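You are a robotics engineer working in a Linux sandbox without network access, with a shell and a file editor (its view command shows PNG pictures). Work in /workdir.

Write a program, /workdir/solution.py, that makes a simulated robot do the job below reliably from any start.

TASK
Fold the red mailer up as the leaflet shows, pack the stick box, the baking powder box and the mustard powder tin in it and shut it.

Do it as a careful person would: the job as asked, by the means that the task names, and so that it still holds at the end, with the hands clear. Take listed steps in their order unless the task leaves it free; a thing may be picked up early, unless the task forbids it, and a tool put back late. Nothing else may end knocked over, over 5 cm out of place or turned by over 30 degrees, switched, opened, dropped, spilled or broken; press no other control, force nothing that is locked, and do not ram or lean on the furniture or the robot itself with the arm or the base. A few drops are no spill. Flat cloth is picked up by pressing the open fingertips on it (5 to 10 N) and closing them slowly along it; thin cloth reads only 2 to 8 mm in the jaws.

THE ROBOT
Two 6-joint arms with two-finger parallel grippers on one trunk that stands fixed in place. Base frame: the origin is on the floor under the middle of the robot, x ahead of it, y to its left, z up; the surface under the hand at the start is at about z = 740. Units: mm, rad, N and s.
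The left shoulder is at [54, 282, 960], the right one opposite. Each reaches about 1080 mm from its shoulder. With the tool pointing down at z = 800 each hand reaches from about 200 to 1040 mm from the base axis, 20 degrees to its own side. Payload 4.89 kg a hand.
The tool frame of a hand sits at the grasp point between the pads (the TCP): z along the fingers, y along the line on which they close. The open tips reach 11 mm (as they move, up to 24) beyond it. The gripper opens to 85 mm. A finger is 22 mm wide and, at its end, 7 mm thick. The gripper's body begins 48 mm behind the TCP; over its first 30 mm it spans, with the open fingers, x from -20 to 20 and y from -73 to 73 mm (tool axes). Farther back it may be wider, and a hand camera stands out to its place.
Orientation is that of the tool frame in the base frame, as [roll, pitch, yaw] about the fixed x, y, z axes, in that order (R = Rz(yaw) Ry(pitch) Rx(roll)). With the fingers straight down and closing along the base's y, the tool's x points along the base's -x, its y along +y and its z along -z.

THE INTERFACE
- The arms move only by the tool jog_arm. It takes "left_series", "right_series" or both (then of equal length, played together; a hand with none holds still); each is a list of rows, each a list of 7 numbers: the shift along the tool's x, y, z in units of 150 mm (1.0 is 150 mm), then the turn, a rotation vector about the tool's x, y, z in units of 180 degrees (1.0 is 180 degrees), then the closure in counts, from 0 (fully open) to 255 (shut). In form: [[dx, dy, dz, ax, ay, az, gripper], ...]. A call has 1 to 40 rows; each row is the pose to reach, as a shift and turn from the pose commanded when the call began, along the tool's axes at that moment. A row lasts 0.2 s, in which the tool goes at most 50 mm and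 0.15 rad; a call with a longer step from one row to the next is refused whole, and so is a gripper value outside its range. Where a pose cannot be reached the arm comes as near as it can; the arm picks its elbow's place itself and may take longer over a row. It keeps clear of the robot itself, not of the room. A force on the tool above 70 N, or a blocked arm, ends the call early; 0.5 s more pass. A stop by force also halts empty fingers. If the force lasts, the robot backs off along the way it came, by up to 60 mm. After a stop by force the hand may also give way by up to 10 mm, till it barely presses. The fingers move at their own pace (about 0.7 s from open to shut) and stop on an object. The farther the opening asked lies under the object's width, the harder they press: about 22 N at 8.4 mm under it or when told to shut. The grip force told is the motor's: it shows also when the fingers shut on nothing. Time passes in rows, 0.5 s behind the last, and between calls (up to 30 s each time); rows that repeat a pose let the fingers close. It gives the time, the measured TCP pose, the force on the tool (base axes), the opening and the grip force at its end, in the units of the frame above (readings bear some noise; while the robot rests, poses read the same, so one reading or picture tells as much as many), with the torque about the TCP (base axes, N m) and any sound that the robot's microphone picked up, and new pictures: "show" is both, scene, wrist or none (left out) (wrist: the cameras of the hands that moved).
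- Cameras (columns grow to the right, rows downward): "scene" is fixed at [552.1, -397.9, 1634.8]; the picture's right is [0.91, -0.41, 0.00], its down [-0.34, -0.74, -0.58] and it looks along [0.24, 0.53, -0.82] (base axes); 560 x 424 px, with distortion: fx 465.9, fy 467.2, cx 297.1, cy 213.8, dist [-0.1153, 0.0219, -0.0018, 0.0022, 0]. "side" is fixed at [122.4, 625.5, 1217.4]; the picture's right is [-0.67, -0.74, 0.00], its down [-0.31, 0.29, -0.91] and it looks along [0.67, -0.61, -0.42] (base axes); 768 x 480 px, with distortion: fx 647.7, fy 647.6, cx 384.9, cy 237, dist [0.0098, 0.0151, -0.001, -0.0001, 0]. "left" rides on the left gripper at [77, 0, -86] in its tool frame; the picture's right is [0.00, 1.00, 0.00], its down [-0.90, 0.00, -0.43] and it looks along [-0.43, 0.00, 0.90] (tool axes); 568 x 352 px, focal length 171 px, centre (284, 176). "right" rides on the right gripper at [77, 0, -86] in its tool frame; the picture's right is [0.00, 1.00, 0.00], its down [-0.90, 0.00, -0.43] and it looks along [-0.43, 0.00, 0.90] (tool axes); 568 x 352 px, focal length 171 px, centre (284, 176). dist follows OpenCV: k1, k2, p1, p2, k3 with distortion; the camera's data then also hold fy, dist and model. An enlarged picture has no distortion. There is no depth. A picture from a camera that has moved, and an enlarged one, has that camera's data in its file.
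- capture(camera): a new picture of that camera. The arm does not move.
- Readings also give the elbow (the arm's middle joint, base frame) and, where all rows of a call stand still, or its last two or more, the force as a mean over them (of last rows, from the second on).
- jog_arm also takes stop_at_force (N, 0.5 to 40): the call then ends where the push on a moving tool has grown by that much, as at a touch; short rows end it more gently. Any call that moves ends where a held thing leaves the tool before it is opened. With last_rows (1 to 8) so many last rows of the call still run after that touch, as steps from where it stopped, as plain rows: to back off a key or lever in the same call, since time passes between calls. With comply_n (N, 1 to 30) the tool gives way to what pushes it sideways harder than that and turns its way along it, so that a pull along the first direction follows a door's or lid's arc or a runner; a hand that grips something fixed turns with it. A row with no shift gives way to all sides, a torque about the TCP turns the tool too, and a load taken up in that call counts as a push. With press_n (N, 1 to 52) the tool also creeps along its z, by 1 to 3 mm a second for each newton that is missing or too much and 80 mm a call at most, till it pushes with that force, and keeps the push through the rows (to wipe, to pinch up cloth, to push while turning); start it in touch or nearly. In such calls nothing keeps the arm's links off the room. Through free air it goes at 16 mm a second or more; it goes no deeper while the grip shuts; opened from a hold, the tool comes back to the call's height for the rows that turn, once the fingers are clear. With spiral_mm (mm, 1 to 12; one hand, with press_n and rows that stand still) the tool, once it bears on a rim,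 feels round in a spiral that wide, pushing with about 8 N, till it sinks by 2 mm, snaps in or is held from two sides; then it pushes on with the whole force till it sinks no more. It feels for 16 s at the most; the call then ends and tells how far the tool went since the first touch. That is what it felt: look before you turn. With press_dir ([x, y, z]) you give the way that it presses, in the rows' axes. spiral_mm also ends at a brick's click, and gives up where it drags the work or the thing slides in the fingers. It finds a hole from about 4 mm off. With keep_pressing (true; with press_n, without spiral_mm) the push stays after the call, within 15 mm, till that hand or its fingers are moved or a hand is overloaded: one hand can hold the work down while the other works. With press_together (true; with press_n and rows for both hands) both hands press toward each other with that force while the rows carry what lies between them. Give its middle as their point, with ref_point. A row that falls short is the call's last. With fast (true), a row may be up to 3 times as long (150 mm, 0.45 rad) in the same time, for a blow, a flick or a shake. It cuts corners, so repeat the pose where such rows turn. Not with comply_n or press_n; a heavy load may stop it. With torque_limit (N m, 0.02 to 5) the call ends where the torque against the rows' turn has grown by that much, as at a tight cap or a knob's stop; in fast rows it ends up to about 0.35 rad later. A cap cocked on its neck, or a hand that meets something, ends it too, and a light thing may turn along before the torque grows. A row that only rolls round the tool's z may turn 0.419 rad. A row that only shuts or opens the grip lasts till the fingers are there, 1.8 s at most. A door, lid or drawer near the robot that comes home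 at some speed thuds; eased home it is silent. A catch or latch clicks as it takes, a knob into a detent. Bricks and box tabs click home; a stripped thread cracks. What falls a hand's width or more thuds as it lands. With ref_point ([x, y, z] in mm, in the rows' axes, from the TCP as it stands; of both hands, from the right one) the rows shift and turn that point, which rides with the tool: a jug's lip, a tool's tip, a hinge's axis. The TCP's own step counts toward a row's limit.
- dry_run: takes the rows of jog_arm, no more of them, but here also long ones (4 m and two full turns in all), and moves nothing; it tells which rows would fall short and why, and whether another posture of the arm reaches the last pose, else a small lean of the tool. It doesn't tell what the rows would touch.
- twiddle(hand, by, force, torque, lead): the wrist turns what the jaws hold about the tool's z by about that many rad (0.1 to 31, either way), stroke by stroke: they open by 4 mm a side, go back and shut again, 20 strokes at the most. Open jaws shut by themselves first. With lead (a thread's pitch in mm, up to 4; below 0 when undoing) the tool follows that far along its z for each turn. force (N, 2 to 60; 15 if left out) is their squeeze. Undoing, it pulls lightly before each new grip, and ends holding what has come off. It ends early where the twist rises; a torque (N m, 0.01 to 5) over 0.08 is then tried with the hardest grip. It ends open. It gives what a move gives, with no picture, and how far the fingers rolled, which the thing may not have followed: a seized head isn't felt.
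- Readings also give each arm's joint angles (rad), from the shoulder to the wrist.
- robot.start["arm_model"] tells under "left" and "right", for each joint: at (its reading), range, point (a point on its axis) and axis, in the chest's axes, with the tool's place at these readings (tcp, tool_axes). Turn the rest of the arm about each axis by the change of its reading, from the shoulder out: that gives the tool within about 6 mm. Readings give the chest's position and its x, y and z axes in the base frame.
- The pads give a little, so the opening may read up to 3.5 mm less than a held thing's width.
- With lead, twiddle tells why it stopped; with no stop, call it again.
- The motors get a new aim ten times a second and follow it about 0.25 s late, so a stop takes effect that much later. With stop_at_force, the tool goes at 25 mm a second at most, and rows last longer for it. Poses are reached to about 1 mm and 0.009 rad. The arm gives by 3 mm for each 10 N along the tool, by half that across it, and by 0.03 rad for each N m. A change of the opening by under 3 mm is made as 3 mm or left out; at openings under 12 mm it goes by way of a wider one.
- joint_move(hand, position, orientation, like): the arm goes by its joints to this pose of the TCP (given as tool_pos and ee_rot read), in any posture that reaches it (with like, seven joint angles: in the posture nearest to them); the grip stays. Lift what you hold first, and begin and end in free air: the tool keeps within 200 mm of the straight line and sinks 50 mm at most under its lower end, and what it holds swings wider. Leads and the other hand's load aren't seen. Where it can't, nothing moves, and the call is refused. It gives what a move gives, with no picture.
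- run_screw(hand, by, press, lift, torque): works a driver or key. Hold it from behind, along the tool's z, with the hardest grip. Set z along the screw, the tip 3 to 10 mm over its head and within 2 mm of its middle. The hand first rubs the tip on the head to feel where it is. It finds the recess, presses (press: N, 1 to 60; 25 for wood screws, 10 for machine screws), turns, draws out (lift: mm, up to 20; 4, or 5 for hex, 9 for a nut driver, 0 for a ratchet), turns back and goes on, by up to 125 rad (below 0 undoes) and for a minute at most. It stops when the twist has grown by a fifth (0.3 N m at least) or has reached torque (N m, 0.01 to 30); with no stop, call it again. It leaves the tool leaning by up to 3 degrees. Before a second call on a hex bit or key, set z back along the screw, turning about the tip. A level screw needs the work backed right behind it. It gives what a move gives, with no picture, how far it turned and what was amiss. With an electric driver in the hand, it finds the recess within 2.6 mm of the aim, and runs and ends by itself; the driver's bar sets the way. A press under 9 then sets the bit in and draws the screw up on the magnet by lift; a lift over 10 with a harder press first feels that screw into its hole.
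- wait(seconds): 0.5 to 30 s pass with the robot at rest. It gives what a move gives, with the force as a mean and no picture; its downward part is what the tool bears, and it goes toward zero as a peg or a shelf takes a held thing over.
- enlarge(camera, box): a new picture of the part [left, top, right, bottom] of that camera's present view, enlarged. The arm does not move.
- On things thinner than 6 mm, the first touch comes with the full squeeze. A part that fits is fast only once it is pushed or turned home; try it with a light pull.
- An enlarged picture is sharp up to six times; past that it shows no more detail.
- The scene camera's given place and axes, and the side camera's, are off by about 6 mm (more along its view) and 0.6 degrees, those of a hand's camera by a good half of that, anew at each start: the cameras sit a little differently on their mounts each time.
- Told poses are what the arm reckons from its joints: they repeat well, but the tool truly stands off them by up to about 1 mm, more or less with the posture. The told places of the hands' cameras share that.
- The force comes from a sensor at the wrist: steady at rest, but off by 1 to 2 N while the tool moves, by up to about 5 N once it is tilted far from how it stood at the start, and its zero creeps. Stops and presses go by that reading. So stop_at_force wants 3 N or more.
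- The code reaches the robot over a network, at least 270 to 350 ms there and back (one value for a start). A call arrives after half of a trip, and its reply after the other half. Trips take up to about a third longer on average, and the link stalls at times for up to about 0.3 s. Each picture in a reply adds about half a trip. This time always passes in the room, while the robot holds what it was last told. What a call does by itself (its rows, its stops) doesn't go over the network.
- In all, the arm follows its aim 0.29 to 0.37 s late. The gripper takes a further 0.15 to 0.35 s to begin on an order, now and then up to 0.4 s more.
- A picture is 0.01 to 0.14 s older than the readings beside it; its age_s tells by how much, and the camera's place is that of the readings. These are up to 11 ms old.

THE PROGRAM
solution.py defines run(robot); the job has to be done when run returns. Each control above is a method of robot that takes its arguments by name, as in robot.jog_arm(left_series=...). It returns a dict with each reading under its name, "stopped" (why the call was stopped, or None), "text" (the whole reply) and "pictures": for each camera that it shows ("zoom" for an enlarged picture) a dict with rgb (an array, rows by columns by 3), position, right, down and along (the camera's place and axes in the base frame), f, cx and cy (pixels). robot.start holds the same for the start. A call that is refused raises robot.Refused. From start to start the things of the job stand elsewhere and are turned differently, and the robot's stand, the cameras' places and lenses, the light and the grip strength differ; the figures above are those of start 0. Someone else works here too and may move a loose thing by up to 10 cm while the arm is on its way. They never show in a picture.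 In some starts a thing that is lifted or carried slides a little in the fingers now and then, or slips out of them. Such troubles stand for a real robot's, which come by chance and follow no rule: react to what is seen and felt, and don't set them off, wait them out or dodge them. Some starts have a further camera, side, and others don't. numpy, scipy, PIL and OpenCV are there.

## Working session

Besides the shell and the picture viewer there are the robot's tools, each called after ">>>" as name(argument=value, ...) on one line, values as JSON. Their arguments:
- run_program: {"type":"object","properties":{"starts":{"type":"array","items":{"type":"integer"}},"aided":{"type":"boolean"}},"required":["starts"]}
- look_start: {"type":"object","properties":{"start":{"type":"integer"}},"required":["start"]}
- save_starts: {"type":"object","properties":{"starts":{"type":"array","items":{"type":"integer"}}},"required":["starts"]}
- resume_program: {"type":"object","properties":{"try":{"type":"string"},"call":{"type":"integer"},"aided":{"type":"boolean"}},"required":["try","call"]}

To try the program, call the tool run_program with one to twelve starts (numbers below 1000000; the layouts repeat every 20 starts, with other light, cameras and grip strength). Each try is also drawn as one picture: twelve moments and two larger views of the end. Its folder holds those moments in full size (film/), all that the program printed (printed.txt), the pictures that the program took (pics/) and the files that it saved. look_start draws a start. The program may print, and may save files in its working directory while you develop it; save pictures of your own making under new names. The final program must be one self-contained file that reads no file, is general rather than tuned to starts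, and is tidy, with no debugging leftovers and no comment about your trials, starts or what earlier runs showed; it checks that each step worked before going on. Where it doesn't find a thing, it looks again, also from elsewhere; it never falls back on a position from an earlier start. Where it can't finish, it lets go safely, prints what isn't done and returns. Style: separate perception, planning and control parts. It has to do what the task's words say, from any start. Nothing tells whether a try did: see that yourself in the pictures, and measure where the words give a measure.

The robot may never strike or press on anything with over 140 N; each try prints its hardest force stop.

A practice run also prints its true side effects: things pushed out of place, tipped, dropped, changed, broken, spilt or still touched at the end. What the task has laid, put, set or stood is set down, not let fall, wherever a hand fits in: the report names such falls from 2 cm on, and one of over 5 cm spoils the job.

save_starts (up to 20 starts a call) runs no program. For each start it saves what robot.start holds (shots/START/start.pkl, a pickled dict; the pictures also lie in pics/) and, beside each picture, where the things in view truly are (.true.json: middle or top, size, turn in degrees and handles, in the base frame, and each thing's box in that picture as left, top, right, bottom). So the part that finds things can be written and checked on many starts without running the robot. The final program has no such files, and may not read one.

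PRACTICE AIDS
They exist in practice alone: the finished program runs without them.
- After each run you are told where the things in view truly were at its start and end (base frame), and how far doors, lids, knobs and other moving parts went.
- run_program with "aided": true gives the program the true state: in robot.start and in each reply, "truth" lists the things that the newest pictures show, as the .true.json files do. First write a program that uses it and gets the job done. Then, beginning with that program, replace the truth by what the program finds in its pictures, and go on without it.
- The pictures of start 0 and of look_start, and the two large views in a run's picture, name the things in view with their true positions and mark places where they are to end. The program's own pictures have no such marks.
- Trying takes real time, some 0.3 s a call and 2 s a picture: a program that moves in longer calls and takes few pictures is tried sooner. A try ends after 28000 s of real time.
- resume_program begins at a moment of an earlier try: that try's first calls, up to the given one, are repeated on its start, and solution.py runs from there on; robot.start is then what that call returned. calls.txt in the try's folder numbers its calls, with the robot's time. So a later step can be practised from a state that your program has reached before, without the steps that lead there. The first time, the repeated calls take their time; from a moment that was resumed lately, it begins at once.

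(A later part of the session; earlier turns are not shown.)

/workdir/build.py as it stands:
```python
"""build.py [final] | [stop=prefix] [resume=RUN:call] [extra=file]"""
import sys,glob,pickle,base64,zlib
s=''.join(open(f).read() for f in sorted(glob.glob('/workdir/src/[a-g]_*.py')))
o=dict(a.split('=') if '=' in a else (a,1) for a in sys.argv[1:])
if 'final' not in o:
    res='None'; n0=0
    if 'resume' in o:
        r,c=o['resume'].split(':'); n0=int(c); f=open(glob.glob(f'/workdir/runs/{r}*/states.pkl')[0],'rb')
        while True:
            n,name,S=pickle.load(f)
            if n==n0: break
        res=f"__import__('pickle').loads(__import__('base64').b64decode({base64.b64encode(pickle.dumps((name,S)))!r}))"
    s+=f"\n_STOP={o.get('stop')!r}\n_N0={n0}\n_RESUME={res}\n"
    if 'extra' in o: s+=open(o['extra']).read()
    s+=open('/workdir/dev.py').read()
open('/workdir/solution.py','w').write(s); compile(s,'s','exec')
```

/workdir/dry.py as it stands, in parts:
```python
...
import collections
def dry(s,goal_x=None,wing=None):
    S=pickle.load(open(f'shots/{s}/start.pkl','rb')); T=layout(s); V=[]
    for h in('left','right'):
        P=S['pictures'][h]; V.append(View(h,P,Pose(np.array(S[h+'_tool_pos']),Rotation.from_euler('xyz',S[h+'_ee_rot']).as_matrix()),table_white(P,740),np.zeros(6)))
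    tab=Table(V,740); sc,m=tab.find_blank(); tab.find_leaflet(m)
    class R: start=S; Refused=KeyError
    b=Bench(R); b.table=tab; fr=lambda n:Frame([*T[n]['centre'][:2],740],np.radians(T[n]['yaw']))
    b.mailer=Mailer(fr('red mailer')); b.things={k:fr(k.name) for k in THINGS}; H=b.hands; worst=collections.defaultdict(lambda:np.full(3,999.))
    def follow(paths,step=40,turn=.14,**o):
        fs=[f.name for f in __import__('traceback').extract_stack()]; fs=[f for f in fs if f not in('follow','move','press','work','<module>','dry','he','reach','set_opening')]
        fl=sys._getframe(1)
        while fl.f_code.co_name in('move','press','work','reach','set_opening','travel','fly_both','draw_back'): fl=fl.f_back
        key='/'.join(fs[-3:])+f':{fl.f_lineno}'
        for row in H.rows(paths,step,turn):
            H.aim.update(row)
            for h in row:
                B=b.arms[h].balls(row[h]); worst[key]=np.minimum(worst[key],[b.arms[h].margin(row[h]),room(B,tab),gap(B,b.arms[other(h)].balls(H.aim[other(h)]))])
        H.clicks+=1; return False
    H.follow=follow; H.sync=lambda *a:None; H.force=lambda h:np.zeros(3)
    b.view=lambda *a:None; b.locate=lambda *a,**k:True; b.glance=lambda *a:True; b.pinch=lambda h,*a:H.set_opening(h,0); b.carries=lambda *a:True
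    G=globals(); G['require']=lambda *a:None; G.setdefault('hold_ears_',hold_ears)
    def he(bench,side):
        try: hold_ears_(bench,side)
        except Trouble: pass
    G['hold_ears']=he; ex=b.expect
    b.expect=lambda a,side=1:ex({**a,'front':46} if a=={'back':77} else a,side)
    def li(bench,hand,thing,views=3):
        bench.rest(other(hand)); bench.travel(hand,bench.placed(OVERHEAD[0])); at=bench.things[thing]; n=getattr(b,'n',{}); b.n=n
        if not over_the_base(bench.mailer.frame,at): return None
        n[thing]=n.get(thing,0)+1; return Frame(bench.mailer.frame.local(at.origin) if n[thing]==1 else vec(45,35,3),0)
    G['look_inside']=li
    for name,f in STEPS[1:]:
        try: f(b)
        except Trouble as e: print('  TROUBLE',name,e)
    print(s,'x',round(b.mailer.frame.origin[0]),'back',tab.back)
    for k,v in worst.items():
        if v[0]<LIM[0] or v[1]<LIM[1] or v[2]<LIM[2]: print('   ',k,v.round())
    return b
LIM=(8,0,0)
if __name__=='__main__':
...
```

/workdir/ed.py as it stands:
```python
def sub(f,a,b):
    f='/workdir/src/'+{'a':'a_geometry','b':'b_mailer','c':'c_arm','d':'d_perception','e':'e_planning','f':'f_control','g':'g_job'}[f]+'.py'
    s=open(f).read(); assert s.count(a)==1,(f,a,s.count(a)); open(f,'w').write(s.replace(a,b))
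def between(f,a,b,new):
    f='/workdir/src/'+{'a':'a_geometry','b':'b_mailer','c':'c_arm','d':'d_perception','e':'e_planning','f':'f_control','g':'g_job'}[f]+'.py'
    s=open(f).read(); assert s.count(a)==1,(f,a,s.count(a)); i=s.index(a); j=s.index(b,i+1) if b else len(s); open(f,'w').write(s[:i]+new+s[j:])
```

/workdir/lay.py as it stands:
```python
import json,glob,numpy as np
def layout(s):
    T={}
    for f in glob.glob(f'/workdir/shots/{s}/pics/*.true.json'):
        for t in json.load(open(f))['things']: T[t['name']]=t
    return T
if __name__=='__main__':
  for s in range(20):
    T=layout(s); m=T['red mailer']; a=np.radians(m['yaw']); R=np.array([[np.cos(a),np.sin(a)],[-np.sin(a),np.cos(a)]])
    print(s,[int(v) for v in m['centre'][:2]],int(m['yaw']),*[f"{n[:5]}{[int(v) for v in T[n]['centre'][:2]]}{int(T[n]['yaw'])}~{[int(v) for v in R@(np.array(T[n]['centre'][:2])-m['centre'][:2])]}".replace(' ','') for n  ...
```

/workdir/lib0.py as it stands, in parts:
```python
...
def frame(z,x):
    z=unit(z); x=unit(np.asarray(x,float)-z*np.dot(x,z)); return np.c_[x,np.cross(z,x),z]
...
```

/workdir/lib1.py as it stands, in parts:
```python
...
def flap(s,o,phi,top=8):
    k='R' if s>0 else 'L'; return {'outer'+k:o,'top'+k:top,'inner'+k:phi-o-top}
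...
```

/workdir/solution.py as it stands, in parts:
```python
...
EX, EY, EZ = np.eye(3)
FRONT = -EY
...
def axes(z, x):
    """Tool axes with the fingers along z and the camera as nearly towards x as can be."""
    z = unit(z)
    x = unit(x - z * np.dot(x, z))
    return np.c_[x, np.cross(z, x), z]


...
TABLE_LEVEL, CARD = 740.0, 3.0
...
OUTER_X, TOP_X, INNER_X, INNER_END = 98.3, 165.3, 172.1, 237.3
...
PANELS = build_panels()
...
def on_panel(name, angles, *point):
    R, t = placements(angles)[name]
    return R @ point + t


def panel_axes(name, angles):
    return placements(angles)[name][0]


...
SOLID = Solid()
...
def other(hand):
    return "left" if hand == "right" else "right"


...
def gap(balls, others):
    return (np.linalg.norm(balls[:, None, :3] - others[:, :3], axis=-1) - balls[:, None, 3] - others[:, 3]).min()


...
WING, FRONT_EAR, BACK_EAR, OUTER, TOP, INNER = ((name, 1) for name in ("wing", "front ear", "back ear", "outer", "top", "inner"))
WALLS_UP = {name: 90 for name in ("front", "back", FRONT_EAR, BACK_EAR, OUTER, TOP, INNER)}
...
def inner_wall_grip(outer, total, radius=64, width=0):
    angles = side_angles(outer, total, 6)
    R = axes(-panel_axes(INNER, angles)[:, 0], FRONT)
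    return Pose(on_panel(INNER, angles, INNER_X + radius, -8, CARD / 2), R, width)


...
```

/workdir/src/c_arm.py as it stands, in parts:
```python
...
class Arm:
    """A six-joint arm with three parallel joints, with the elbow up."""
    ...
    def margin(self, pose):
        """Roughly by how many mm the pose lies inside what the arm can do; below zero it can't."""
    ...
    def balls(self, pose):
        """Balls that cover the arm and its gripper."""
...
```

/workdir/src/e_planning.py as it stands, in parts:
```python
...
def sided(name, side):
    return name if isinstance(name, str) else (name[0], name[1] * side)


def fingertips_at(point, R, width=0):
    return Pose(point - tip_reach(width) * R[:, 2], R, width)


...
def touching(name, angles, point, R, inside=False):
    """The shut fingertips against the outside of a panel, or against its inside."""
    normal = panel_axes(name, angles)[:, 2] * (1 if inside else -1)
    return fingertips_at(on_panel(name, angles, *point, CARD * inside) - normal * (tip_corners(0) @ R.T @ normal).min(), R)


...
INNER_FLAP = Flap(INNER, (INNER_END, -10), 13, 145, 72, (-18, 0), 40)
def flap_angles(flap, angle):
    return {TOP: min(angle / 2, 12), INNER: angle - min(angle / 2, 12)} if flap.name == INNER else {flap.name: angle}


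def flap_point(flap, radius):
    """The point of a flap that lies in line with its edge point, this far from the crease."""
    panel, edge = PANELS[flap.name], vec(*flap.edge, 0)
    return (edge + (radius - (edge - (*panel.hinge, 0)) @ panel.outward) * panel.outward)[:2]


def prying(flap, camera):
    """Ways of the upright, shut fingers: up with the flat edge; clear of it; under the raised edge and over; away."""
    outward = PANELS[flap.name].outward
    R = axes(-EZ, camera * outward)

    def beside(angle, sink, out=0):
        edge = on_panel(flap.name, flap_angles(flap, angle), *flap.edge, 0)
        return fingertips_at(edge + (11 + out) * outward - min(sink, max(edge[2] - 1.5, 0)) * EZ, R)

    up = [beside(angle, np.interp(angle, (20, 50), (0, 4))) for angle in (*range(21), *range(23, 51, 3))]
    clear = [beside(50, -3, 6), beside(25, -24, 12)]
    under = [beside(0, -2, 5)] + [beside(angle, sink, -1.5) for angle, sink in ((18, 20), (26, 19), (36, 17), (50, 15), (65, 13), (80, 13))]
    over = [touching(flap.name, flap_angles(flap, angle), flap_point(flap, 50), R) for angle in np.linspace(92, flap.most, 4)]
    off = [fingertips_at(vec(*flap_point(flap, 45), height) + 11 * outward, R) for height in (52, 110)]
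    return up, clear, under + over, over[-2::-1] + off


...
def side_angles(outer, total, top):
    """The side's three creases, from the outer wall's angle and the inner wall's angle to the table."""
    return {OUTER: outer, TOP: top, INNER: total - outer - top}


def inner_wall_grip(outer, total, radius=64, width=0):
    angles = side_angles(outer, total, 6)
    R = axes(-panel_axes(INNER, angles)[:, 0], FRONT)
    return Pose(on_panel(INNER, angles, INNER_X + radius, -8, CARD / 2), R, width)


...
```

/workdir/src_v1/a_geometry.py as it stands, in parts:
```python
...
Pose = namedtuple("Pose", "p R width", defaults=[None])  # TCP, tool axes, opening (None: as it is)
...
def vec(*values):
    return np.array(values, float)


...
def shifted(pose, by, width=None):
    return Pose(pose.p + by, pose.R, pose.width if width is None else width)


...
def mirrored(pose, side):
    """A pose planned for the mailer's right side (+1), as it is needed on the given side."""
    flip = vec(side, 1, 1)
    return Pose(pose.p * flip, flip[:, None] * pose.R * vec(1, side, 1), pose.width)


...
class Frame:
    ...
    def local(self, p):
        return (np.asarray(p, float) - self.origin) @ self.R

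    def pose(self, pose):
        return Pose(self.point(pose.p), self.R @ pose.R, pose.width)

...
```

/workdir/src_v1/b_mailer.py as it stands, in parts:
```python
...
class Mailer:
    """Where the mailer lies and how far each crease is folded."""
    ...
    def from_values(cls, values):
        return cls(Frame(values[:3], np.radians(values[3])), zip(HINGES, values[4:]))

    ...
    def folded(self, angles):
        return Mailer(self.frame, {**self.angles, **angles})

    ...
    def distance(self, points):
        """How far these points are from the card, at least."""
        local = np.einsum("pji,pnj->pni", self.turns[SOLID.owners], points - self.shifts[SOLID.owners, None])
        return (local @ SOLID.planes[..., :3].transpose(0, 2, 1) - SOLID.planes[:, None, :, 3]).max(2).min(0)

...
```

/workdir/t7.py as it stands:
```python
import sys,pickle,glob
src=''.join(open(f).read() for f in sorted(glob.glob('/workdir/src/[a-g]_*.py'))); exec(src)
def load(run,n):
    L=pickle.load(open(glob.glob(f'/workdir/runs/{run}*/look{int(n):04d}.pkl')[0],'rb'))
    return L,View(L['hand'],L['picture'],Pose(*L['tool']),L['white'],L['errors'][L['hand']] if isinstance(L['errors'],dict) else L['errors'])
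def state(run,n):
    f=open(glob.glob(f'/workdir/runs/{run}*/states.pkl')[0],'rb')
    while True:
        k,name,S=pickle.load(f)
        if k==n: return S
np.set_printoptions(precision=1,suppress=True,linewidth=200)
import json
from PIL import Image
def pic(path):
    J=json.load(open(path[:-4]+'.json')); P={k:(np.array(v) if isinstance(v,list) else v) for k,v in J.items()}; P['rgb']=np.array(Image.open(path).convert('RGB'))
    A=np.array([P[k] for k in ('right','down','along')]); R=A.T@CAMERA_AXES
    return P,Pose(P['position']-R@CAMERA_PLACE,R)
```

View /tmp/v.png

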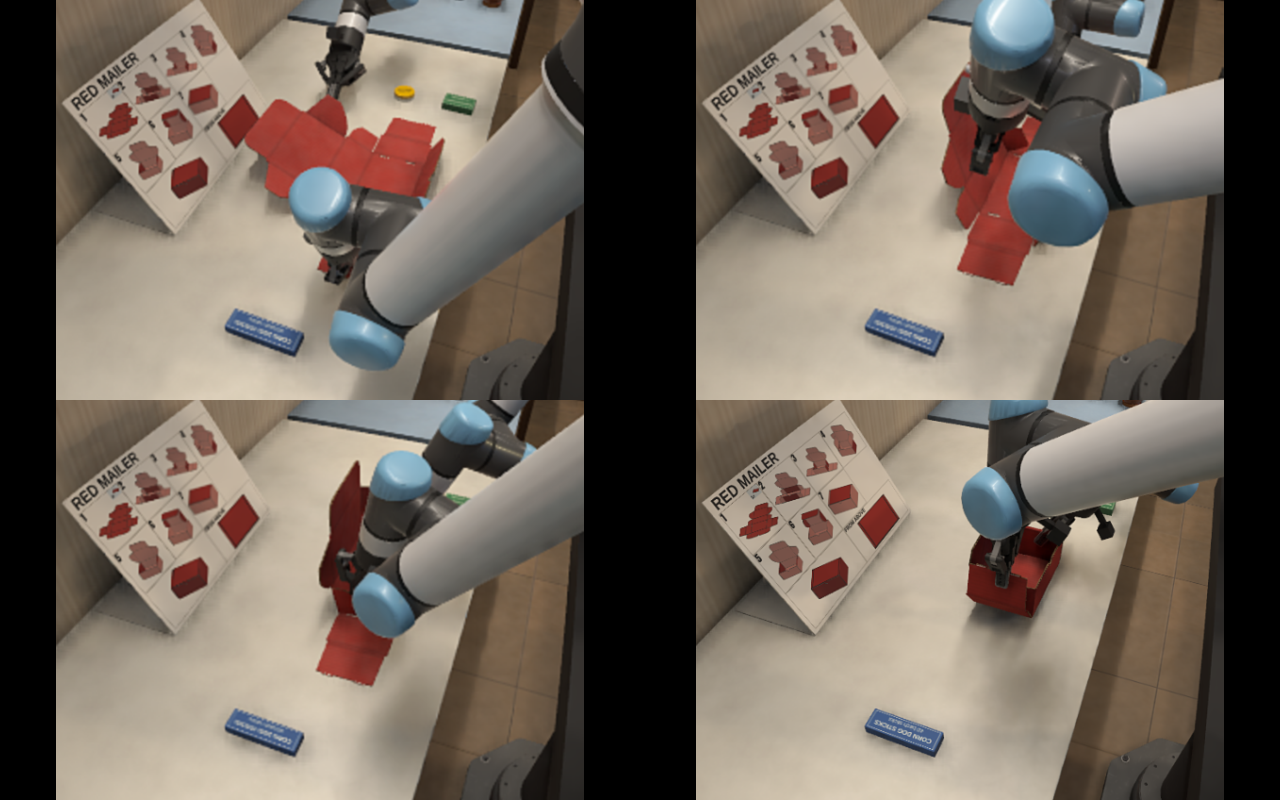

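```bash
cd /workdir; python3 - <<'E'
exec(open('t7.py').read())
S0=pickle.load(open('shots/2/start.pkl','rb'))
for run,n in (('063_start2',267),('062_start2',296),('062_start5',257)):
    S=state(run,n); arms={h:Arm(m,S0['chest position']) for h,m in S['model'].items()}; m=Mailer.from_values(S['mailer'])
    B=arms['right'].balls(Pose(*S['aim']['right']))
    print(run,m.frame.local(S['readings']['right_tool_pos']),S['readings']['left_joint angles'],S['readings']['right_joint angles'])
    for o in (55,66,77,88):
        p=m.frame.pose(mirrored(inner_wall_grip(o,75+o/4),-1)); A=arms['left'].balls(p)
        D=np.linalg.norm(A[:,None,:3]-B[:,:3],axis=-1)-A[:,None,3]-B[:,3]; i,j=np.unravel_index(D.argmin(),D.shape)
        mm=m.folded({sided(k,-1):v for k,v in side_angles(o,75+o/4,6).items()}); d=mm.distance(A[:,:3])-A[:,3]; d[40:44]=99
        print(' ',o,m.frame.local(p.p),round(D.min()),i,j,m.frame.local(A[i,:3]),m.frame.local(B[j,:3]),'card',d.min().round(),d.argmin(),'margin',round(arms['left'].margin(p)))
E
```

```text
063_start2 [ 96.3 -18.5  62.2] [0.065, 0.358, 0.0, 2.18, 2.553, 1.311, 0.061] [0.496, 0.517, 0.0, 2.241, 3.229, 1.817, 0.445]
  55 [-141.4   -8.   126.3] 126 45 44 [-104.6   -8.   182.1] [ 57.8 -45.5 109.3] card 16.0 46 margin 242
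  66 [-126.    -8.   133.2] 112 45 44 [-86.6  -8.  187.1] [ 57.8 -45.5 109.3] card 4.0 46 margin 258
  77 [-109.5   -8.   137.4] 97 45 44 [-67.5  -8.  189.4] [ 57.8 -45.5 109.3] card -3.0 39 margin 264
  88 [-92.4  -8.  138.8] 81 45 44 [-47.9  -8.  188.7] [ 57.8 -45.5 109.3] card -3.0 38 margin 252
062_start2 [ 94.7 -17.6  62.3] [0.059, 0.344, 0.0, 2.206, 2.573, 1.295, 0.073] [0.492, 0.515, 0.0, 2.241, 3.225, 1.798, 0.426]
  55 [-141.4   -8.   126.3] 126 45 44 [-104.6   -8.   182.1] [ 58.2 -44.5 109.3] card 16.0 46 margin 236
  66 [-126.    -8.   133.2] 112 45 44 [-86.6  -8.  187.1] [ 58.2 -44.5 109.3] card 5.0 39 margin 253
  77 [-109.5   -8.   137.4] 97 45 44 [-67.5  -8.  189.4] [ 58.2 -44.5 109.3] card 1.0 39 margin 264
  88 [-92.4  -8.  138.8] 81 45 44 [-47.9  -8.  188.7] [ 58.2 -44.5 109.3] card -1.0 38 margin 252
062_start5 [ 94.6 -17.6  61.7] [0.077, 0.265, 0.0, 2.33, 2.621, 1.311, 0.105] [0.539, 0.478, 0.0, 2.342, 3.29, 1.819, 0.457]
  55 [-141.4   -8.   126.3] 125 45 44 [-104.6   -8.   182.1] [ 56.6 -44.8 109.3] card 16.0 46 margin 198
  66 [-126.    -8.   133.2] 111 45 44 [-86.6  -8.  187.1] [ 56.6 -44.8 109.3] card 6.0 39 margin 216
  77 [-109.5   -8.   137.4] 96 45 44 [-67.5  -8.  189.4] [ 56.6 -44.8 109.3] card 3.0 38 margin 234
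  88 [-92.4  -8.  138.8] 80 45 44 [-47.9  -8.  188.7] [ 56.6 -44.8 109.3] card 3.0 38 margin 253
```

```bash
cd /workdir; python3 - <<'E'
from ed import *
sub('e','''    R = axes(-panel_axes(INNER, angles)[:, 0], FRONT)
    return Pose(on_panel(INNER, angles, INNER_X + radius, -8, CARD / 2), R, width)''','''    R = axes(-panel_axes(INNER, angles)[:, 0] + 0.35 * EY, FRONT)
    return Pose(on_panel(INNER, angles, INNER_X + radius, -14, CARD / 2), R, width)''')
s=open('dry.py').read()
s=s.replace("np.full(3,999.)","np.full(4,999.)")
s=s.replace("gap(B,b.arms[other(h)].balls(H.aim[other(h)]))])","gap(B,b.arms[other(h)].balls(H.aim[other(h)])),upper(b.mailer,np.r_[B[:40],B[44:]])])")
s=s.replace("def dry(s,","""UP=[i for i,n in enumerate(PANELS) if n in('lid','tuck',('wing',1),('wing',-1))]
def upper(m,B):
    k=np.isin(SOLID.owners,UP); o=SOLID.owners[k]; P=SOLID.planes[k]
    local=np.einsum("pji,pnj->pni",m.turns[o],B[:,:3]-m.shifts[o,None])
    return ((local@P[...,:3].transpose(0,2,1)-P[:,None,:,3]).max(2).min(0)-B[:,3]).min()
def dry(s,""")
s=s.replace("{**a,'front':46} if a=={'back':77} else a,side)","{**a,'front':46,'lid':12,WING:42} if a=={'back':77} else {'front':68,'back':65} if a=={'front':78} else {**a,'lid':9,WING:30} if a==WALLS_UP and side==1 else a,side)")
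s=s.replace("or v[2]<LIM[2]:","or v[2]<LIM[2] or v[3]<LIM[3]:").replace("LIM=(8,0,0)","LIM=(8,0,0,10)")
open('dry.py','w').write(s)
E
python3 dry.py 2 0; grep -n "" solution.py | sed -n '1,2p' >/dev/null; cat src/[a-g]_*.py > /tmp/all.py
```

```text
2 x 518 back 818.0
    place_the_blank/raise_a_flap/hold_down:1335 [ 91. 276. 328.   6.]
    place_the_blank/raise_a_flap/hold_down:1338 [ 98. 276. 331.   6.]
    place_the_blank/raise_a_flap/hold_down:1340 [ 98. 276. 331.   6.]
    raise_the_walls/crease:1549 [ 27.  94. 154.   5.]
    raise_the_walls/crease:1550 [ 27.  94.  84. -17.]
    raise_the_walls/crease:1551 [ 60. 170.  84.  -7.]
    turn_in_the_ears/crease:1549 [ 49. 217. 314.   1.]
    turn_in_the_ears/crease:1550 [ 56. 217. 228.   0.]
    turn_in_the_ears/crease:1551 [ 57. 281. 228.   0.]
    fold_the_sides/fold_side/pry:1488 [162. 304.  65. -11.]
    fold_the_sides/fold_side/pry:1489 [181. 325.  73. -11.]
    fold_wings_and_tuck/crease:1550 [ 55. 263.  44.  -4.]
    fold_wings_and_tuck/crease:1551 [ 62. 342.  44.  -4.]
    fold_wings_and_tuck/hold_wall:1350 [144. 360.  61.   7.]
    fold_wings_and_tuck/hold_wall/<lambda>:29 [151. 359.  75.   7.]
    fold_wings_and_tuck:1715 [203. 232.  71.  -2.]
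    pack/put_in/lower:1419 [234. 298. 312.  -3.]
    pack_the_things/pack/put_in:1758 [234. 296. 317.  -3.]
    pack_the_things/pack/put_in:1760 [234. 303. 311.   5.]
    pack_the_things/pack:1780 [264. 336. 300.   9.]
    pack_the_things/pack:1781 [259. 306. 307.   9.]
    pack_the_things/pack:1782 [242. 320. 319.   7.]
0 x 636 back 1026.0
    place_the_blank/raise_a_flap/hold_down:1335 [ 59. 230. 436.   6.]
    place_the_blank/raise_a_flap/hold_down:1338 [ 74. 236. 436.   6.]
    place_the_blank/raise_a_flap/hold_down:1340 [ 74. 236. 436.   6.]
    raise_the_walls/crease:1549 [ 27. 184. 154.   5.]
    raise_the_walls/crease:1550 [ 27. 184.  84. -17.]
    raise_the_walls/crease:1551 [ 61. 260.  84.  -7.]
    raise_the_walls/crease/draw_back:1552 [  5. 239. 153.  27.]
    raise_the_walls/look/travel:1278 [  5. 239. 170.  78.]
    turn_in_the_ears/crease:1549 [ 56. 307. 314.   1.]
    turn_in_the_ears/crease:1550 [ 56. 307. 228.   0.]
    turn_in_the_ears/crease:1551 [ 57. 371. 228.   0.]
    fold_the_sides/fold_side/pry:1488 [277. 394.  65. -11.]
    fold_the_sides/fold_side/pry:1489 [285. 415.  73. -11.]
    fold_wings_and_tuck/crease:1550 [ 55. 353.  44.  -4.]
    fold_wings_and_tuck/crease:1551 [ 63. 432.  44.  -4.]
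    fold_wings_and_tuck/hold_wall:1350 [234. 450.  61.   7.]
    fold_wings_and_tuck/hold_wall/<lambda>:29 [237. 449.  75.   7.]
    fold_wings_and_tuck:1715 [110. 322.  71.  -2.]
    pack/put_in/lower:1419 [156. 388. 336.  -3.]
    pack_the_things/pack/put_in:1758 [169. 386. 336.  -3.]
    pack_the_things/pack/put_in:1760 [152. 393. 336.   5.]
    pack_the_things/pack:1780 [191. 426. 338.   9.]
    pack_the_things/pack:1781 [165. 396. 341.   9.]
    pack_the_things/pack:1782 [150. 410. 352.   7.]
    shut_the_lid/travel:1802 [  5. 340. 148.  51.]
```

```bash
cd /workdir; python3 - <<'E'
from ed import *
sub('e','''    over = [touching(flap.name, flap_angles(flap, angle), flap_point(flap, 50), R) for angle in np.linspace(92, flap.most, 4)]
    off = [fingertips_at(vec(*flap_point(flap, 45), height) + 11 * outward, R) for height in (52, 110)]''','''    aside = 18 * FRONT * (flap is INNER_FLAP)  # clear of the lid's wing
    over = [shifted(touching(flap.name, flap_angles(flap, angle), flap_point(flap, 50), R), aside) for angle in np.linspace(92, flap.most, 4)]
    off = [fingertips_at(vec(*flap_point(flap, 45), height) + 11 * outward + aside, R) for height in (52, 110)]''')
E
python3 dry.py 2 | grep fold_the; python3 build.py
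```

```text
    fold_the_sides/fold_side/pry:1489 [162. 304.  69.   6.]
    fold_the_sides/fold_side/pry:1490 [165. 343.  77.   6.]
```

>>> run_program(starts=[2,6,7,8,9,10], aided=true)

```text
start 2: the program ran to its end; ended at 821 s after 325 calls; force stops 2, the hardest at 82 N; side effects: none; picture: runs/064_start2/film.png
truly, at the start (base frame, mm): red mailer middle [572.0, 24.0, 741.0], turned 70.0 degrees; stick box middle [536.0, 350.0, 749.0], turned 67.0 degrees; red mailer inside top [568.0, 25.0, 743.0], turned 70.0 degrees; baking powder box middle [435.0, -341.0, 749.0], turned -1.0 degrees; mustard powder tin middle [566.0, -306.0, 749.0], turned -156.0 degrees; red mailer right wall top middle [630.0, 182.0, 741.0], turned to 0.0 degrees (shut 90.0, open 0.0); red mailer right inner wall middle [643.0, 216.0, 741.0], turned to 0.0 degrees (shut 90.0, open 0.0); red mailer right outer wall middle [618.0, 148.0, 741.0], turned to -0.0 degrees (shut 90.0, open 0.0); red mailer right back ear middle [530.0, 167.0, 741.0], turned to 0.0 degrees (shut 90.0, open 0.0); red mailer right front ear middle [697.0, 106.0, 741.0], turned to -0.0 degrees (shut 90.0, open 0.0); red mailer right lid wing middle [443.0, 190.0, 741.0], turned to 0.0 degrees (shut 90.0, open 0.0); red mailer back wall middle [487.0, 55.0, 741.0], turned to -0.0 degrees (shut 90.0, open 0.0); red mailer front wall middle [656.0, -7.0, 741.0], turned to 0.0 degrees (shut 90.0, open 0.0); red mailer lid middle [405.0, 85.0, 741.0], turned to -0.0 degrees (shut 90.0, open 0.0); red mailer left front ear middle [614.0, -120.0, 741.0], turned to -0.0 degrees (shut 90.0, open 0.0); mailer leaflet middle [942.0, 55.0, 873.0], turned -89.0 degrees
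truly, at the end (base frame, mm): red mailer middle [528.0, -23.0, 741.0], turned -93.0 degrees; stick box middle [532.0, 355.0, 749.0], turned 0.0 degrees; red mailer inside top [532.0, -23.0, 743.0], turned -93.0 degrees; baking powder box middle [435.0, -341.0, 749.0], turned -1.0 degrees; mustard powder tin middle [571.0, -335.0, 749.0], turned -154.0 degrees; red mailer right lid wing middle [568.0, -135.0, 862.0], turned to 20.9 degrees (shut 90.0, open 0.0); red mailer tuck flap middle [573.0, -25.0, 947.0], turned to 0.2 degrees (shut 90.0, open 0.0); red mailer right wall top middle [524.0, -118.0, 810.0], turned to 72.3 degrees (shut 90.0, open 0.0); red mailer lid middle [582.0, -25.0, 863.0], turned to 8.6 degrees (shut 90.0, open 0.0); red mailer right inner wall middle [524.0, -114.0, 778.0], turned to 106.8 degrees (shut 90.0, open 0.0); red mailer right outer wall middle [523.0, -121.0, 775.0], turned to 89.8 degrees (shut 90.0, open 0.0); red mailer right back ear middle [556.0, -119.0, 775.0], turned to 89.5 degrees (shut 90.0, open 0.0); red mailer right front ear middle [488.0, -116.0, 777.0], turned to 89.5 degrees (shut 90.0, open 0.0); red mailer back wall middle [586.0, -26.0, 775.0], turned to 87.4 degrees (shut 90.0, open 0.0); red mailer front wall middle [468.0, -20.0, 774.0], turned to 82.6 degrees (shut 90.0, open 0.0); red mailer left lid wing middle [588.0, 86.0, 863.0], turned to -1.0 degrees (shut 90.0, open 0.0)
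truly, parts that move: red mailer right wall top turns from 90 (shut) to 0 (open) degrees: 0 at the start, -1.4 to 94.2 on the way, 72.3 at the end; red mailer right inner wall turns from 90 (shut) to 0 (open) degrees: 0 at the start, 0 to 136.2 on the way, 106.8 at the end; red mailer right outer wall turns from 90 (shut) to 0 (open) degrees: -0 at the start, -0 to 90.7 on the way, 89.8 at the end; red mailer right back ear turns from 90 (shut) to 0 (open) degrees: 0 at the start, -15.4 to 158.4 on the way, 89.5 at the end; red mailer right front ear turns from 90 (shut) to 0 (open) degrees: -0 at the start, -11.8 to 163.1 on the way, 89.5 at the end; red mailer right lid wing turns from 90 (shut) to 0 (open) degrees: 0 at the start, 0 to 107.8 on the way, 20.9 at the end; red mailer back wall turns from 90 (shut) to 0 (open) degrees: -0 at the start, -0.1 to 147.2 on the way, 87.4 at the end; red mailer front wall turns from 90 (shut) to 0 (open) degrees: 0 at the start, 0 to 144.4 on the way, 82.6 at the end
fold the side walls: stopped in row 9 (left hand): the force on the tool passed its limit at 82 N (the readings are from after the stop); the commanded pose is now the measured one
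fold the side walls: stopped in row 10 (left hand): the force on the tool passed its limit at 71 N (the readings are from after the stop); the commanded pose is now the measured one
fold the side walls: the outer wall doesn't stay up
fold the side walls: the fingers missed the inner wall
Not done: fold the side walls; fold the wings and the tuck flap; pack the things; shut the lid

start 6: the program ran to its end; ended at 1083 s after 407 calls; force stops 0; side effects: none; picture: runs/064_start6/film.png
truly, at the start (base frame, mm): red mailer middle [731.0, -13.0, 741.0], turned -85.0 degrees; stick box middle [867.0, 317.0, 749.0], turned -90.0 degrees; red mailer inside top [735.0, -13.0, 743.0], turned -85.0 degrees; baking powder box middle [777.0, -339.0, 749.0], turned -18.0 degrees; mustard powder tin middle [624.0, -388.0, 749.0], turned -51.0 degrees; red mailer left front ear middle [632.0, 98.0, 741.0], turned to -0.0 degrees (shut 90.0, open 0.0); red mailer left inner wall middle [713.0, 191.0, 741.0], turned to 0.0 degrees (shut 90.0, open 0.0); red mailer right inner wall middle [750.0, -218.0, 741.0], turned to 0.0 degrees (shut 90.0, open 0.0); red mailer left wall top middle [716.0, 155.0, 741.0], turned to 0.0 degrees (shut 90.0, open 0.0); red mailer left outer wall middle [719.0, 118.0, 741.0], turned to -0.0 degrees (shut 90.0, open 0.0); red mailer right wall top middle [747.0, -181.0, 741.0], turned to 0.0 degrees (shut 90.0, open 0.0); red mailer right front ear middle [654.0, -141.0, 741.0], turned to -0.0 degrees (shut 90.0, open 0.0); red mailer right outer wall middle [743.0, -145.0, 741.0], turned to -0.0 degrees (shut 90.0, open 0.0); red mailer front wall middle [642.0, -22.0, 741.0], turned to 0.0 degrees (shut 90.0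, open 0.0); red mailer left back ear middle [809.0, 114.0, 741.0], turned to 0.0 degrees (shut 90.0, open 0.0); red mailer right back ear middle [831.0, -125.0, 741.0], turned to 0.0 degrees (shut 90.0, open 0.0)
truly, at the end (base frame, mm): red mailer middle [653.0, -4.0, 741.0], turned -90.0 degrees; stick box middle [684.0, -9.0, 752.0], turned 89.0 degrees; red mailer inside top [657.0, -4.0, 743.0], turned -90.0 degrees; baking powder box middle [632.0, -51.0, 752.0], turned -91.0 degrees; mustard powder tin middle [635.0, 31.0, 752.0], turned -34.0 degrees
truly, parts that move: red mailer left front ear turns from 90 (shut) to 0 (open) degrees: -0 at the start, -12.3 to 161.6 on the way, 89.5 at the end; red mailer left inner wall turns from 90 (shut) to 0 (open) degrees: 0 at the start, 0 to 136.7 on the way, 91.9 at the end; red mailer right inner wall turns from 90 (shut) to 0 (open) degrees: 0 at the start, -0.4 to 137.5 on the way, 88.3 at the end; red mailer left wall top turns from 90 (shut) to 0 (open) degrees: 0 at the start, -1.5 to 94.1 on the way, 87.4 at the end; red mailer left outer wall turns from 90 (shut) to 0 (open) degrees: -0 at the start, -0 to 91.1 on the way, 89.6 at the end; red mailer right wall top turns from 90 (shut) to 0 (open) degrees: 0 at the start, -1.5 to 94.1 on the way, 91.1 at the end; red mailer right front ear turns from 90 (shut) to 0 (open) degrees: -0 at the start, -12.1 to 164.3 on the way, 89.5 at the end; red mailer right outer wall turns from 90 (shut) to 0 (open) degrees: -0 at the start, -0.1 to 90.5 on the way, 89.6 at the end
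The mailer is folded, packed and shut.

start 7: the program ran to its end; ended at 1098 s after 422 calls; force stops 0; side effects: none; picture: runs/064_start7/film.png
truly, at the start (base frame, mm): red mailer middle [715.0, -52.0, 741.0], turned -65.0 degrees; stick box middle [711.0, 428.0, 749.0], turned -174.0 degrees; red mailer inside top [719.0, -51.0, 743.0], turned -65.0 degrees; baking powder box middle [820.0, -403.0, 749.0], turned -70.0 degrees; mustard powder tin middle [622.0, -276.0, 749.0], turned -176.0 degrees; red mailer left inner wall middle [628.0, 133.0, 741.0], turned to 0.0 degrees (shut 90.0, open 0.0); red mailer left wall top middle [643.0, 100.0, 741.0], turned to 0.0 degrees (shut 90.0, open 0.0); red mailer left outer wall middle [659.0, 67.0, 741.0], turned to -0.0 degrees (shut 90.0, open 0.0); red mailer left back ear middle [744.0, 94.0, 741.0], turned to 0.0 degrees (shut 90.0, open 0.0); red mailer left front ear middle [584.0, 18.0, 741.0], turned to -0.0 degrees (shut 90.0, open 0.0); red mailer left lid wing middle [829.0, 125.0, 741.0], turned to 0.0 degrees (shut 90.0, open 0.0); red mailer back wall middle [797.0, -14.0, 741.0], turned to -0.0 degrees (shut 90.0, open 0.0); red mailer right inner wall middle [803.0, -238.0, 741.0], turned to 0.0 degrees (shut 90.0, open 0.0); red mailer right front ear middle [687.0, -199.0, 741.0], turned to -0.0 degrees (shut 90.0, open 0.0); red mailer front wall middle [634.0, -91.0, 741.0], turned to 0.0 degrees (shut 90.0, open 0.0); red mailer right wall top middle [788.0, -205.0, 741.0], turned to 0.0 degrees (shut 90.0, open 0.0)
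truly, at the end (base frame, mm): red mailer middle [650.0, -12.0, 741.0], turned -92.0 degrees; stick box middle [681.0, -21.0, 752.0], turned 88.0 degrees; red mailer inside top [654.0, -12.0, 743.0], turned -92.0 degrees; baking powder box middle [626.0, -59.0, 752.0], turned -93.0 degrees; mustard powder tin middle [628.0, 23.0, 752.0], turned -148.0 degrees
truly, parts that move: red mailer left inner wall turns from 90 (shut) to 0 (open) degrees: 0 at the start, 0 to 136.9 on the way, 92.3 at the end; red mailer left wall top turns from 90 (shut) to 0 (open) degrees: 0 at the start, -0.5 to 94.2 on the way, 87.1 at the end; red mailer left outer wall turns from 90 (shut) to 0 (open) degrees: -0 at the start, -0 to 90.5 on the way, 89.6 at the end; red mailer left back ear turns from 90 (shut) to 0 (open) degrees: 0 at the start, -15.2 to 157.9 on the way, 89.5 at the end; red mailer left front ear turns from 90 (shut) to 0 (open) degrees: -0 at the start, -10.6 to 163.4 on the way, 89.5 at the end; red mailer left lid wing turns from 90 (shut) to 0 (open) degrees: 0 at the start, -3.5 to 165.8 on the way, 89.1 at the end; red mailer back wall turns from 90 (shut) to 0 (open) degrees: -0 at the start, -0.1 to 146.9 on the way, 91.1 at the end; red mailer right inner wall turns from 90 (shut) to 0 (open) degrees: 0 at the start, 0 to 136.9 on the way, 88.1 at the end
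The mailer is folded, packed and shut.

start 8: the program ran to its end; ended at 796 s after 316 calls; force stops 1, the hardest at 72 N; side effects: none; picture: runs/064_start8/film.png
truly, at the start (base frame, mm): red mailer middle [647.0, -104.0, 741.0], turned -55.0 degrees; stick box middle [589.0, 214.0, 749.0], turned 1.0 degrees; red mailer inside top [650.0, -101.0, 743.0], turned -55.0 degrees; baking powder box middle [758.0, -394.0, 749.0], turned -166.0 degrees; mustard powder tin middle [709.0, -494.0, 749.0], turned -107.0 degrees; red mailer left inner wall middle [529.0, 64.0, 741.0], turned to 0.0 degrees (shut 90.0, open 0.0); red mailer left back ear middle [651.0, 45.0, 741.0], turned to 0.0 degrees (shut 90.0, open 0.0); red mailer left wall top middle [550.0, 34.0, 741.0], turned to 0.0 degrees (shut 90.0, open 0.0); red mailer right front ear middle [644.0, -253.0, 741.0], turned to -0.0 degrees (shut 90.0, open 0.0); red mailer left outer wall middle [571.0, 4.0, 741.0], turned to -0.0 degrees (shut 90.0, open 0.0); red mailer left lid wing middle [729.0, 90.0, 741.0], turned to 0.0 degrees (shut 90.0, open 0.0); red mailer right inner wall middle [765.0, -272.0, 741.0], turned to 0.0 degrees (shut 90.0, open 0.0); red mailer right wall top middle [744.0, -242.0, 741.0], turned to 0.0 degrees (shut 90.0, open 0.0); red mailer left front ear middle [506.0, -57.0, 741.0], turned to -0.0 degrees (shut 90.0, open 0.0); red mailer right outer wall middle [723.0, -212.0, 741.0], turned to -0.0 degrees (shut 90.0, open 0.0); red mailer back wall middle [721.0, -52.0, 741.0], turned to -0.0 degrees (shut 90.0, open 0.0)
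truly, at the end (base frame, mm): red mailer middle [613.0, -14.0, 741.0], turned -92.0 degrees; stick box middle [596.0, 325.0, 749.0], turned 0.0 degrees; red mailer inside top [617.0, -15.0, 743.0], turned -92.0 degrees; baking powder box middle [758.0, -394.0, 749.0], turned -166.0 degrees; mustard powder tin middle [709.0, -494.0, 749.0], turned -107.0 degrees; red mailer right lid wing middle [652.0, -127.0, 862.0], turned to 17.9 degrees (shut 90.0, open 0.0); red mailer tuck flap middle [653.0, -16.0, 947.0], turned to 0.1 degrees (shut 90.0, open 0.0); red mailer right wall top middle [610.0, -109.0, 810.0], turned to 71.7 degrees (shut 90.0, open 0.0); red mailer lid middle [664.0, -16.0, 863.0], turned to 8.1 degrees (shut 90.0, open 0.0); red mailer right inner wall middle [610.0, -106.0, 778.0], turned to 108.4 degrees (shut 90.0, open 0.0); red mailer right outer wall middle [610.0, -113.0, 775.0], turned to 89.9 degrees (shut 90.0, open 0.0); red mailer right back ear middle [642.0, -111.0, 774.0], turned to 89.6 degrees (shut 90.0, open 0.0); red mailer right front ear middle [578.0, -108.0, 774.0], turned to 89.6 degrees (shut 90.0, open 0.0); red mailer back wall middle [670.0, -17.0, 775.0], turned to 89.2 degrees (shut 90.0, open 0.0); red mailer front wall middle [556.0, -12.0, 775.0], turned to 89.2 degrees (shut 90.0, open 0.0); red mailer left lid wing middle [668.0, 95.0, 863.0], turned to -0.9 degrees (shut 90.0, open 0.0)
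truly, parts that move: red mailer left inner wall turns from 90 (shut) to 0 (open) degrees: 0 at the start, 0 to 137.2 on the way, 60.6 at the end; red mailer left back ear turns from 90 (shut) to 0 (open) degrees: 0 at the start, -14.8 to 159.4 on the way, 83.4 at the end; red mailer left wall top turns from 90 (shut) to 0 (open) degrees: 0 at the start, -3.3 to 13.4 on the way, 1.3 at the end; red mailer right front ear turns from 90 (shut) to 0 (open) degrees: -0 at the start, -11 to 162.1 on the way, 89.6 at the end; red mailer left outer wall turns from 90 (shut) to 0 (open) degrees: -0 at the start, -0.1 to 50.9 on the way, 50.9 at the end; red mailer left lid wing turns from 90 (shut) to 0 (open) degrees: 0 at the start, -2 to 0.1 on the way, -0.9 at the end; red mailer right inner wall turns from 90 (shut) to 0 (open) degrees: 0 at the start, 0 to 132.8 on the way, 108.4 at the end; red mailer right wall top turns from 90 (shut) to 0 (open) degrees: 0 at the start, -0.6 to 94.8 on the way, 71.7 at the end
fold the side walls: stopped in row 10 (left hand): the force on the tool passed its limit at 72 N (the readings are from after the stop); the commanded pose is now the measured one
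fold the side walls: the outer wall doesn't stay up
fold the side walls: the fingers missed the inner wall
fold the side walls: the outer wall doesn't stay up
Not done: fold the side walls; fold the wings and the tuck flap; pack the things; shut the lid

start 9: the program ran to its end; ended at 1068 s after 403 calls; force stops 0; side effects: none; picture: runs/064_start9/film.png
truly, at the start (base frame, mm): red mailer middle [562.0, -135.0, 741.0], turned -78.0 degrees; stick box middle [509.0, 247.0, 749.0], turned 169.0 degrees; red mailer inside top [566.0, -134.0, 743.0], turned -78.0 degrees; baking powder box middle [665.0, -482.0, 749.0], turned -24.0 degrees; mustard powder tin middle [757.0, -362.0, 749.0], turned 171.0 degrees; red mailer right front ear middle [499.0, -270.0, 741.0], turned to -0.0 degrees (shut 90.0, open 0.0); red mailer left inner wall middle [521.0, 66.0, 741.0], turned to 0.0 degrees (shut 90.0, open 0.0); red mailer right inner wall middle [603.0, -336.0, 741.0], turned to 0.0 degrees (shut 90.0, open 0.0); red mailer right wall top middle [596.0, -300.0, 741.0], turned to 0.0 degrees (shut 90.0, open 0.0); red mailer left wall top middle [528.0, 31.0, 741.0], turned to 0.0 degrees (shut 90.0, open 0.0); red mailer right outer wall middle [588.0, -264.0, 741.0], turned to -0.0 degrees (shut 90.0, open 0.0); red mailer left outer wall middle [536.0, -5.0, 741.0], turned to -0.0 degrees (shut 90.0, open 0.0); red mailer left back ear middle [625.0, 1.0, 741.0], turned to 0.0 degrees (shut 90.0, open 0.0); red mailer left front ear middle [451.0, -35.0, 741.0], turned to -0.0 degrees (shut 90.0, open 0.0); red mailer left lid wing middle [714.0, 11.0, 741.0], turned to 0.0 degrees (shut 90.0, open 0.0); red mailer front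 wall middle [474.0, -153.0, 741.0], turned to 0.0 degrees (shut 90.0, open 0.0)
truly, at the end (base frame, mm): red mailer middle [561.0, 3.0, 741.0], turned -91.0 degrees; stick box middle [590.0, -2.0, 752.0], turned 89.0 degrees; red mailer inside top [565.0, 3.0, 743.0], turned -91.0 degrees; baking powder box middle [539.0, -46.0, 752.0], turned -93.0 degrees; mustard powder tin middle [540.0, 37.0, 752.0], turned -164.0 degrees
truly, parts that move: red mailer right front ear turns from 90 (shut) to 0 (open) degrees: -0 at the start, -12 to 162.7 on the way, 89.5 at the end; red mailer left inner wall turns from 90 (shut) to 0 (open) degrees: 0 at the start, 0 to 136.8 on the way, 90.1 at the end; red mailer right inner wall turns from 90 (shut) to 0 (open) degrees: 0 at the start, 0 to 137.4 on the way, 89.3 at the end; red mailer right wall top turns from 90 (shut) to 0 (open) degrees: 0 at the start, -1.6 to 94.5 on the way, 90.1 at the end; red mailer left wall top turns from 90 (shut) to 0 (open) degrees: 0 at the start, -1.6 to 93.9 on the way, 89.3 at the end; red mailer right outer wall turns from 90 (shut) to 0 (open) degrees: -0 at the start, -0 to 90.7 on the way, 89.6 at the end; red mailer left outer wall turns from 90 (shut) to 0 (open) degrees: -0 at the start, -0 to 90.5 on the way, 89.6 at the end; red mailer left back ear turns from 90 (shut) to 0 (open) degrees: 0 at the start, -16.3 to 157.9 on the way, 89.5 at the end
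The mailer is folded, packed and shut.

start 10: the program ran to its end; ended at 835 s after 334 calls; force stops 0; side effects: none; picture: runs/064_start10/film.png
truly, at the start (base frame, mm): red mailer middle [683.0, -107.0, 741.0], turned -67.0 degrees; stick box middle [745.0, 204.0, 749.0], turned 34.0 degrees; red mailer inside top [687.0, -106.0, 743.0], turned -67.0 degrees; baking powder box middle [738.0, -502.0, 749.0], turned 108.0 degrees; mustard powder tin middle [885.0, -354.0, 749.0], turned -176.0 degrees; red mailer left wall top middle [618.0, 48.0, 741.0], turned to 0.0 degrees (shut 90.0, open 0.0); red mailer left inner wall middle [604.0, 82.0, 741.0], turned to 0.0 degrees (shut 90.0, open 0.0); red mailer left outer wall middle [632.0, 14.0, 741.0], turned to -0.0 degrees (shut 90.0, open 0.0); red mailer left back ear middle [718.0, 38.0, 741.0], turned to 0.0 degrees (shut 90.0, open 0.0); red mailer left front ear middle [555.0, -31.0, 741.0], turned to -0.0 degrees (shut 90.0, open 0.0); red mailer left lid wing middle [804.0, 65.0, 741.0], turned to 0.0 degrees (shut 90.0, open 0.0); red mailer back wall middle [766.0, -73.0, 741.0], turned to -0.0 degrees (shut 90.0, open 0.0); red mailer front wall middle [600.0, -142.0, 741.0], turned to 0.0 degrees (shut 90.0, open 0.0); red mailer right front ear middle [647.0, -252.0, 741.0], turned to -0.0 degrees (shut 90.0, open 0.0); red mailer right inner wall middle [762.0, -297.0, 741.0], turned to 0.0 degrees (shut 90.0, open 0.0); red mailer lid middle [848.0, -39.0, 741.0], turned to -0.0 degrees (shut 90.0, open 0.0)
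truly, at the end (base frame, mm): red mailer middle [613.0, -49.0, 741.0], turned -94.0 degrees; stick box middle [745.0, 318.0, 749.0], turned 0.0 degrees; red mailer inside top [617.0, -50.0, 743.0], turned -94.0 degrees; baking powder box middle [738.0, -502.0, 749.0], turned 108.0 degrees; mustard powder tin middle [683.0, -401.0, 749.0], turned 174.0 degrees; red mailer right lid wing middle [649.0, -163.0, 862.0], turned to 17.3 degrees (shut 90.0, open 0.0); red mailer tuck flap middle [654.0, -52.0, 947.0], turned to 0.2 degrees (shut 90.0, open 0.0); red mailer right wall top middle [607.0, -144.0, 809.0], turned to 76.4 degrees (shut 90.0, open 0.0); red mailer lid middle [663.0, -53.0, 863.0], turned to 7.0 degrees (shut 90.0, open 0.0); red mailer right outer wall middle [607.0, -148.0, 775.0], turned to 89.8 degrees (shut 90.0, open 0.0); red mailer right inner wall middle [607.0, -141.0, 777.0], turned to 103.8 degrees (shut 90.0, open 0.0); red mailer right back ear middle [638.0, -146.0, 774.0], turned to 89.5 degrees (shut 90.0, open 0.0); red mailer right front ear middle [575.0, -142.0, 774.0], turned to 89.5 degrees (shut 90.0, open 0.0); red mailer back wall middle [670.0, -53.0, 775.0], turned to 89.6 degrees (shut 90.0, open 0.0); red mailer front wall middle [556.0, -46.0, 775.0], turned to 89.4 degrees (shut 90.0, open 0.0); red mailer left lid wing middle [671.0, 59.0, 863.0], turned to -0.9 degrees (shut 90.0, open 0.0)
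truly, parts that move: red mailer left wall top turns from 90 (shut) to 0 (open) degrees: 0 at the start, -1.7 to 14.2 on the way, 0.4 at the end; red mailer left inner wall turns from 90 (shut) to 0 (open) degrees: 0 at the start, 0 to 137.3 on the way, 54.3 at the end; red mailer left outer wall turns from 90 (shut) to 0 (open) degrees: -0 at the start, -0 to 54.1 on the way, 38.8 at the end; red mailer left back ear turns from 90 (shut) to 0 (open) degrees: 0 at the start, -15.6 to 161.2 on the way, 84 at the end; red mailer left front ear turns from 90 (shut) to 0 (open) degrees: -0 at the start, -11.6 to 161.5 on the way, 84.5 at the end; red mailer left lid wing turns from 90 (shut) to 0 (open) degrees: 0 at the start, -2.1 to 0.2 on the way, -0.9 at the end; red mailer back wall turns from 90 (shut) to 0 (open) degrees: -0 at the start, -0.1 to 147.1 on the way, 89.6 at the end; red mailer front wall turns from 90 (shut) to 0 (open) degrees: 0 at the start, 0 to 144.5 on the way, 89.4 at the end
fold the side walls: the outer wall doesn't stay up
fold the side walls: the outer wall doesn't stay up
fold the side walls: the outer wall doesn't stay up
fold the side walls: the outer wall doesn't stay up
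Not done: fold the side walls; fold the wings and the tuck flap; pack the things; shut the lid
```

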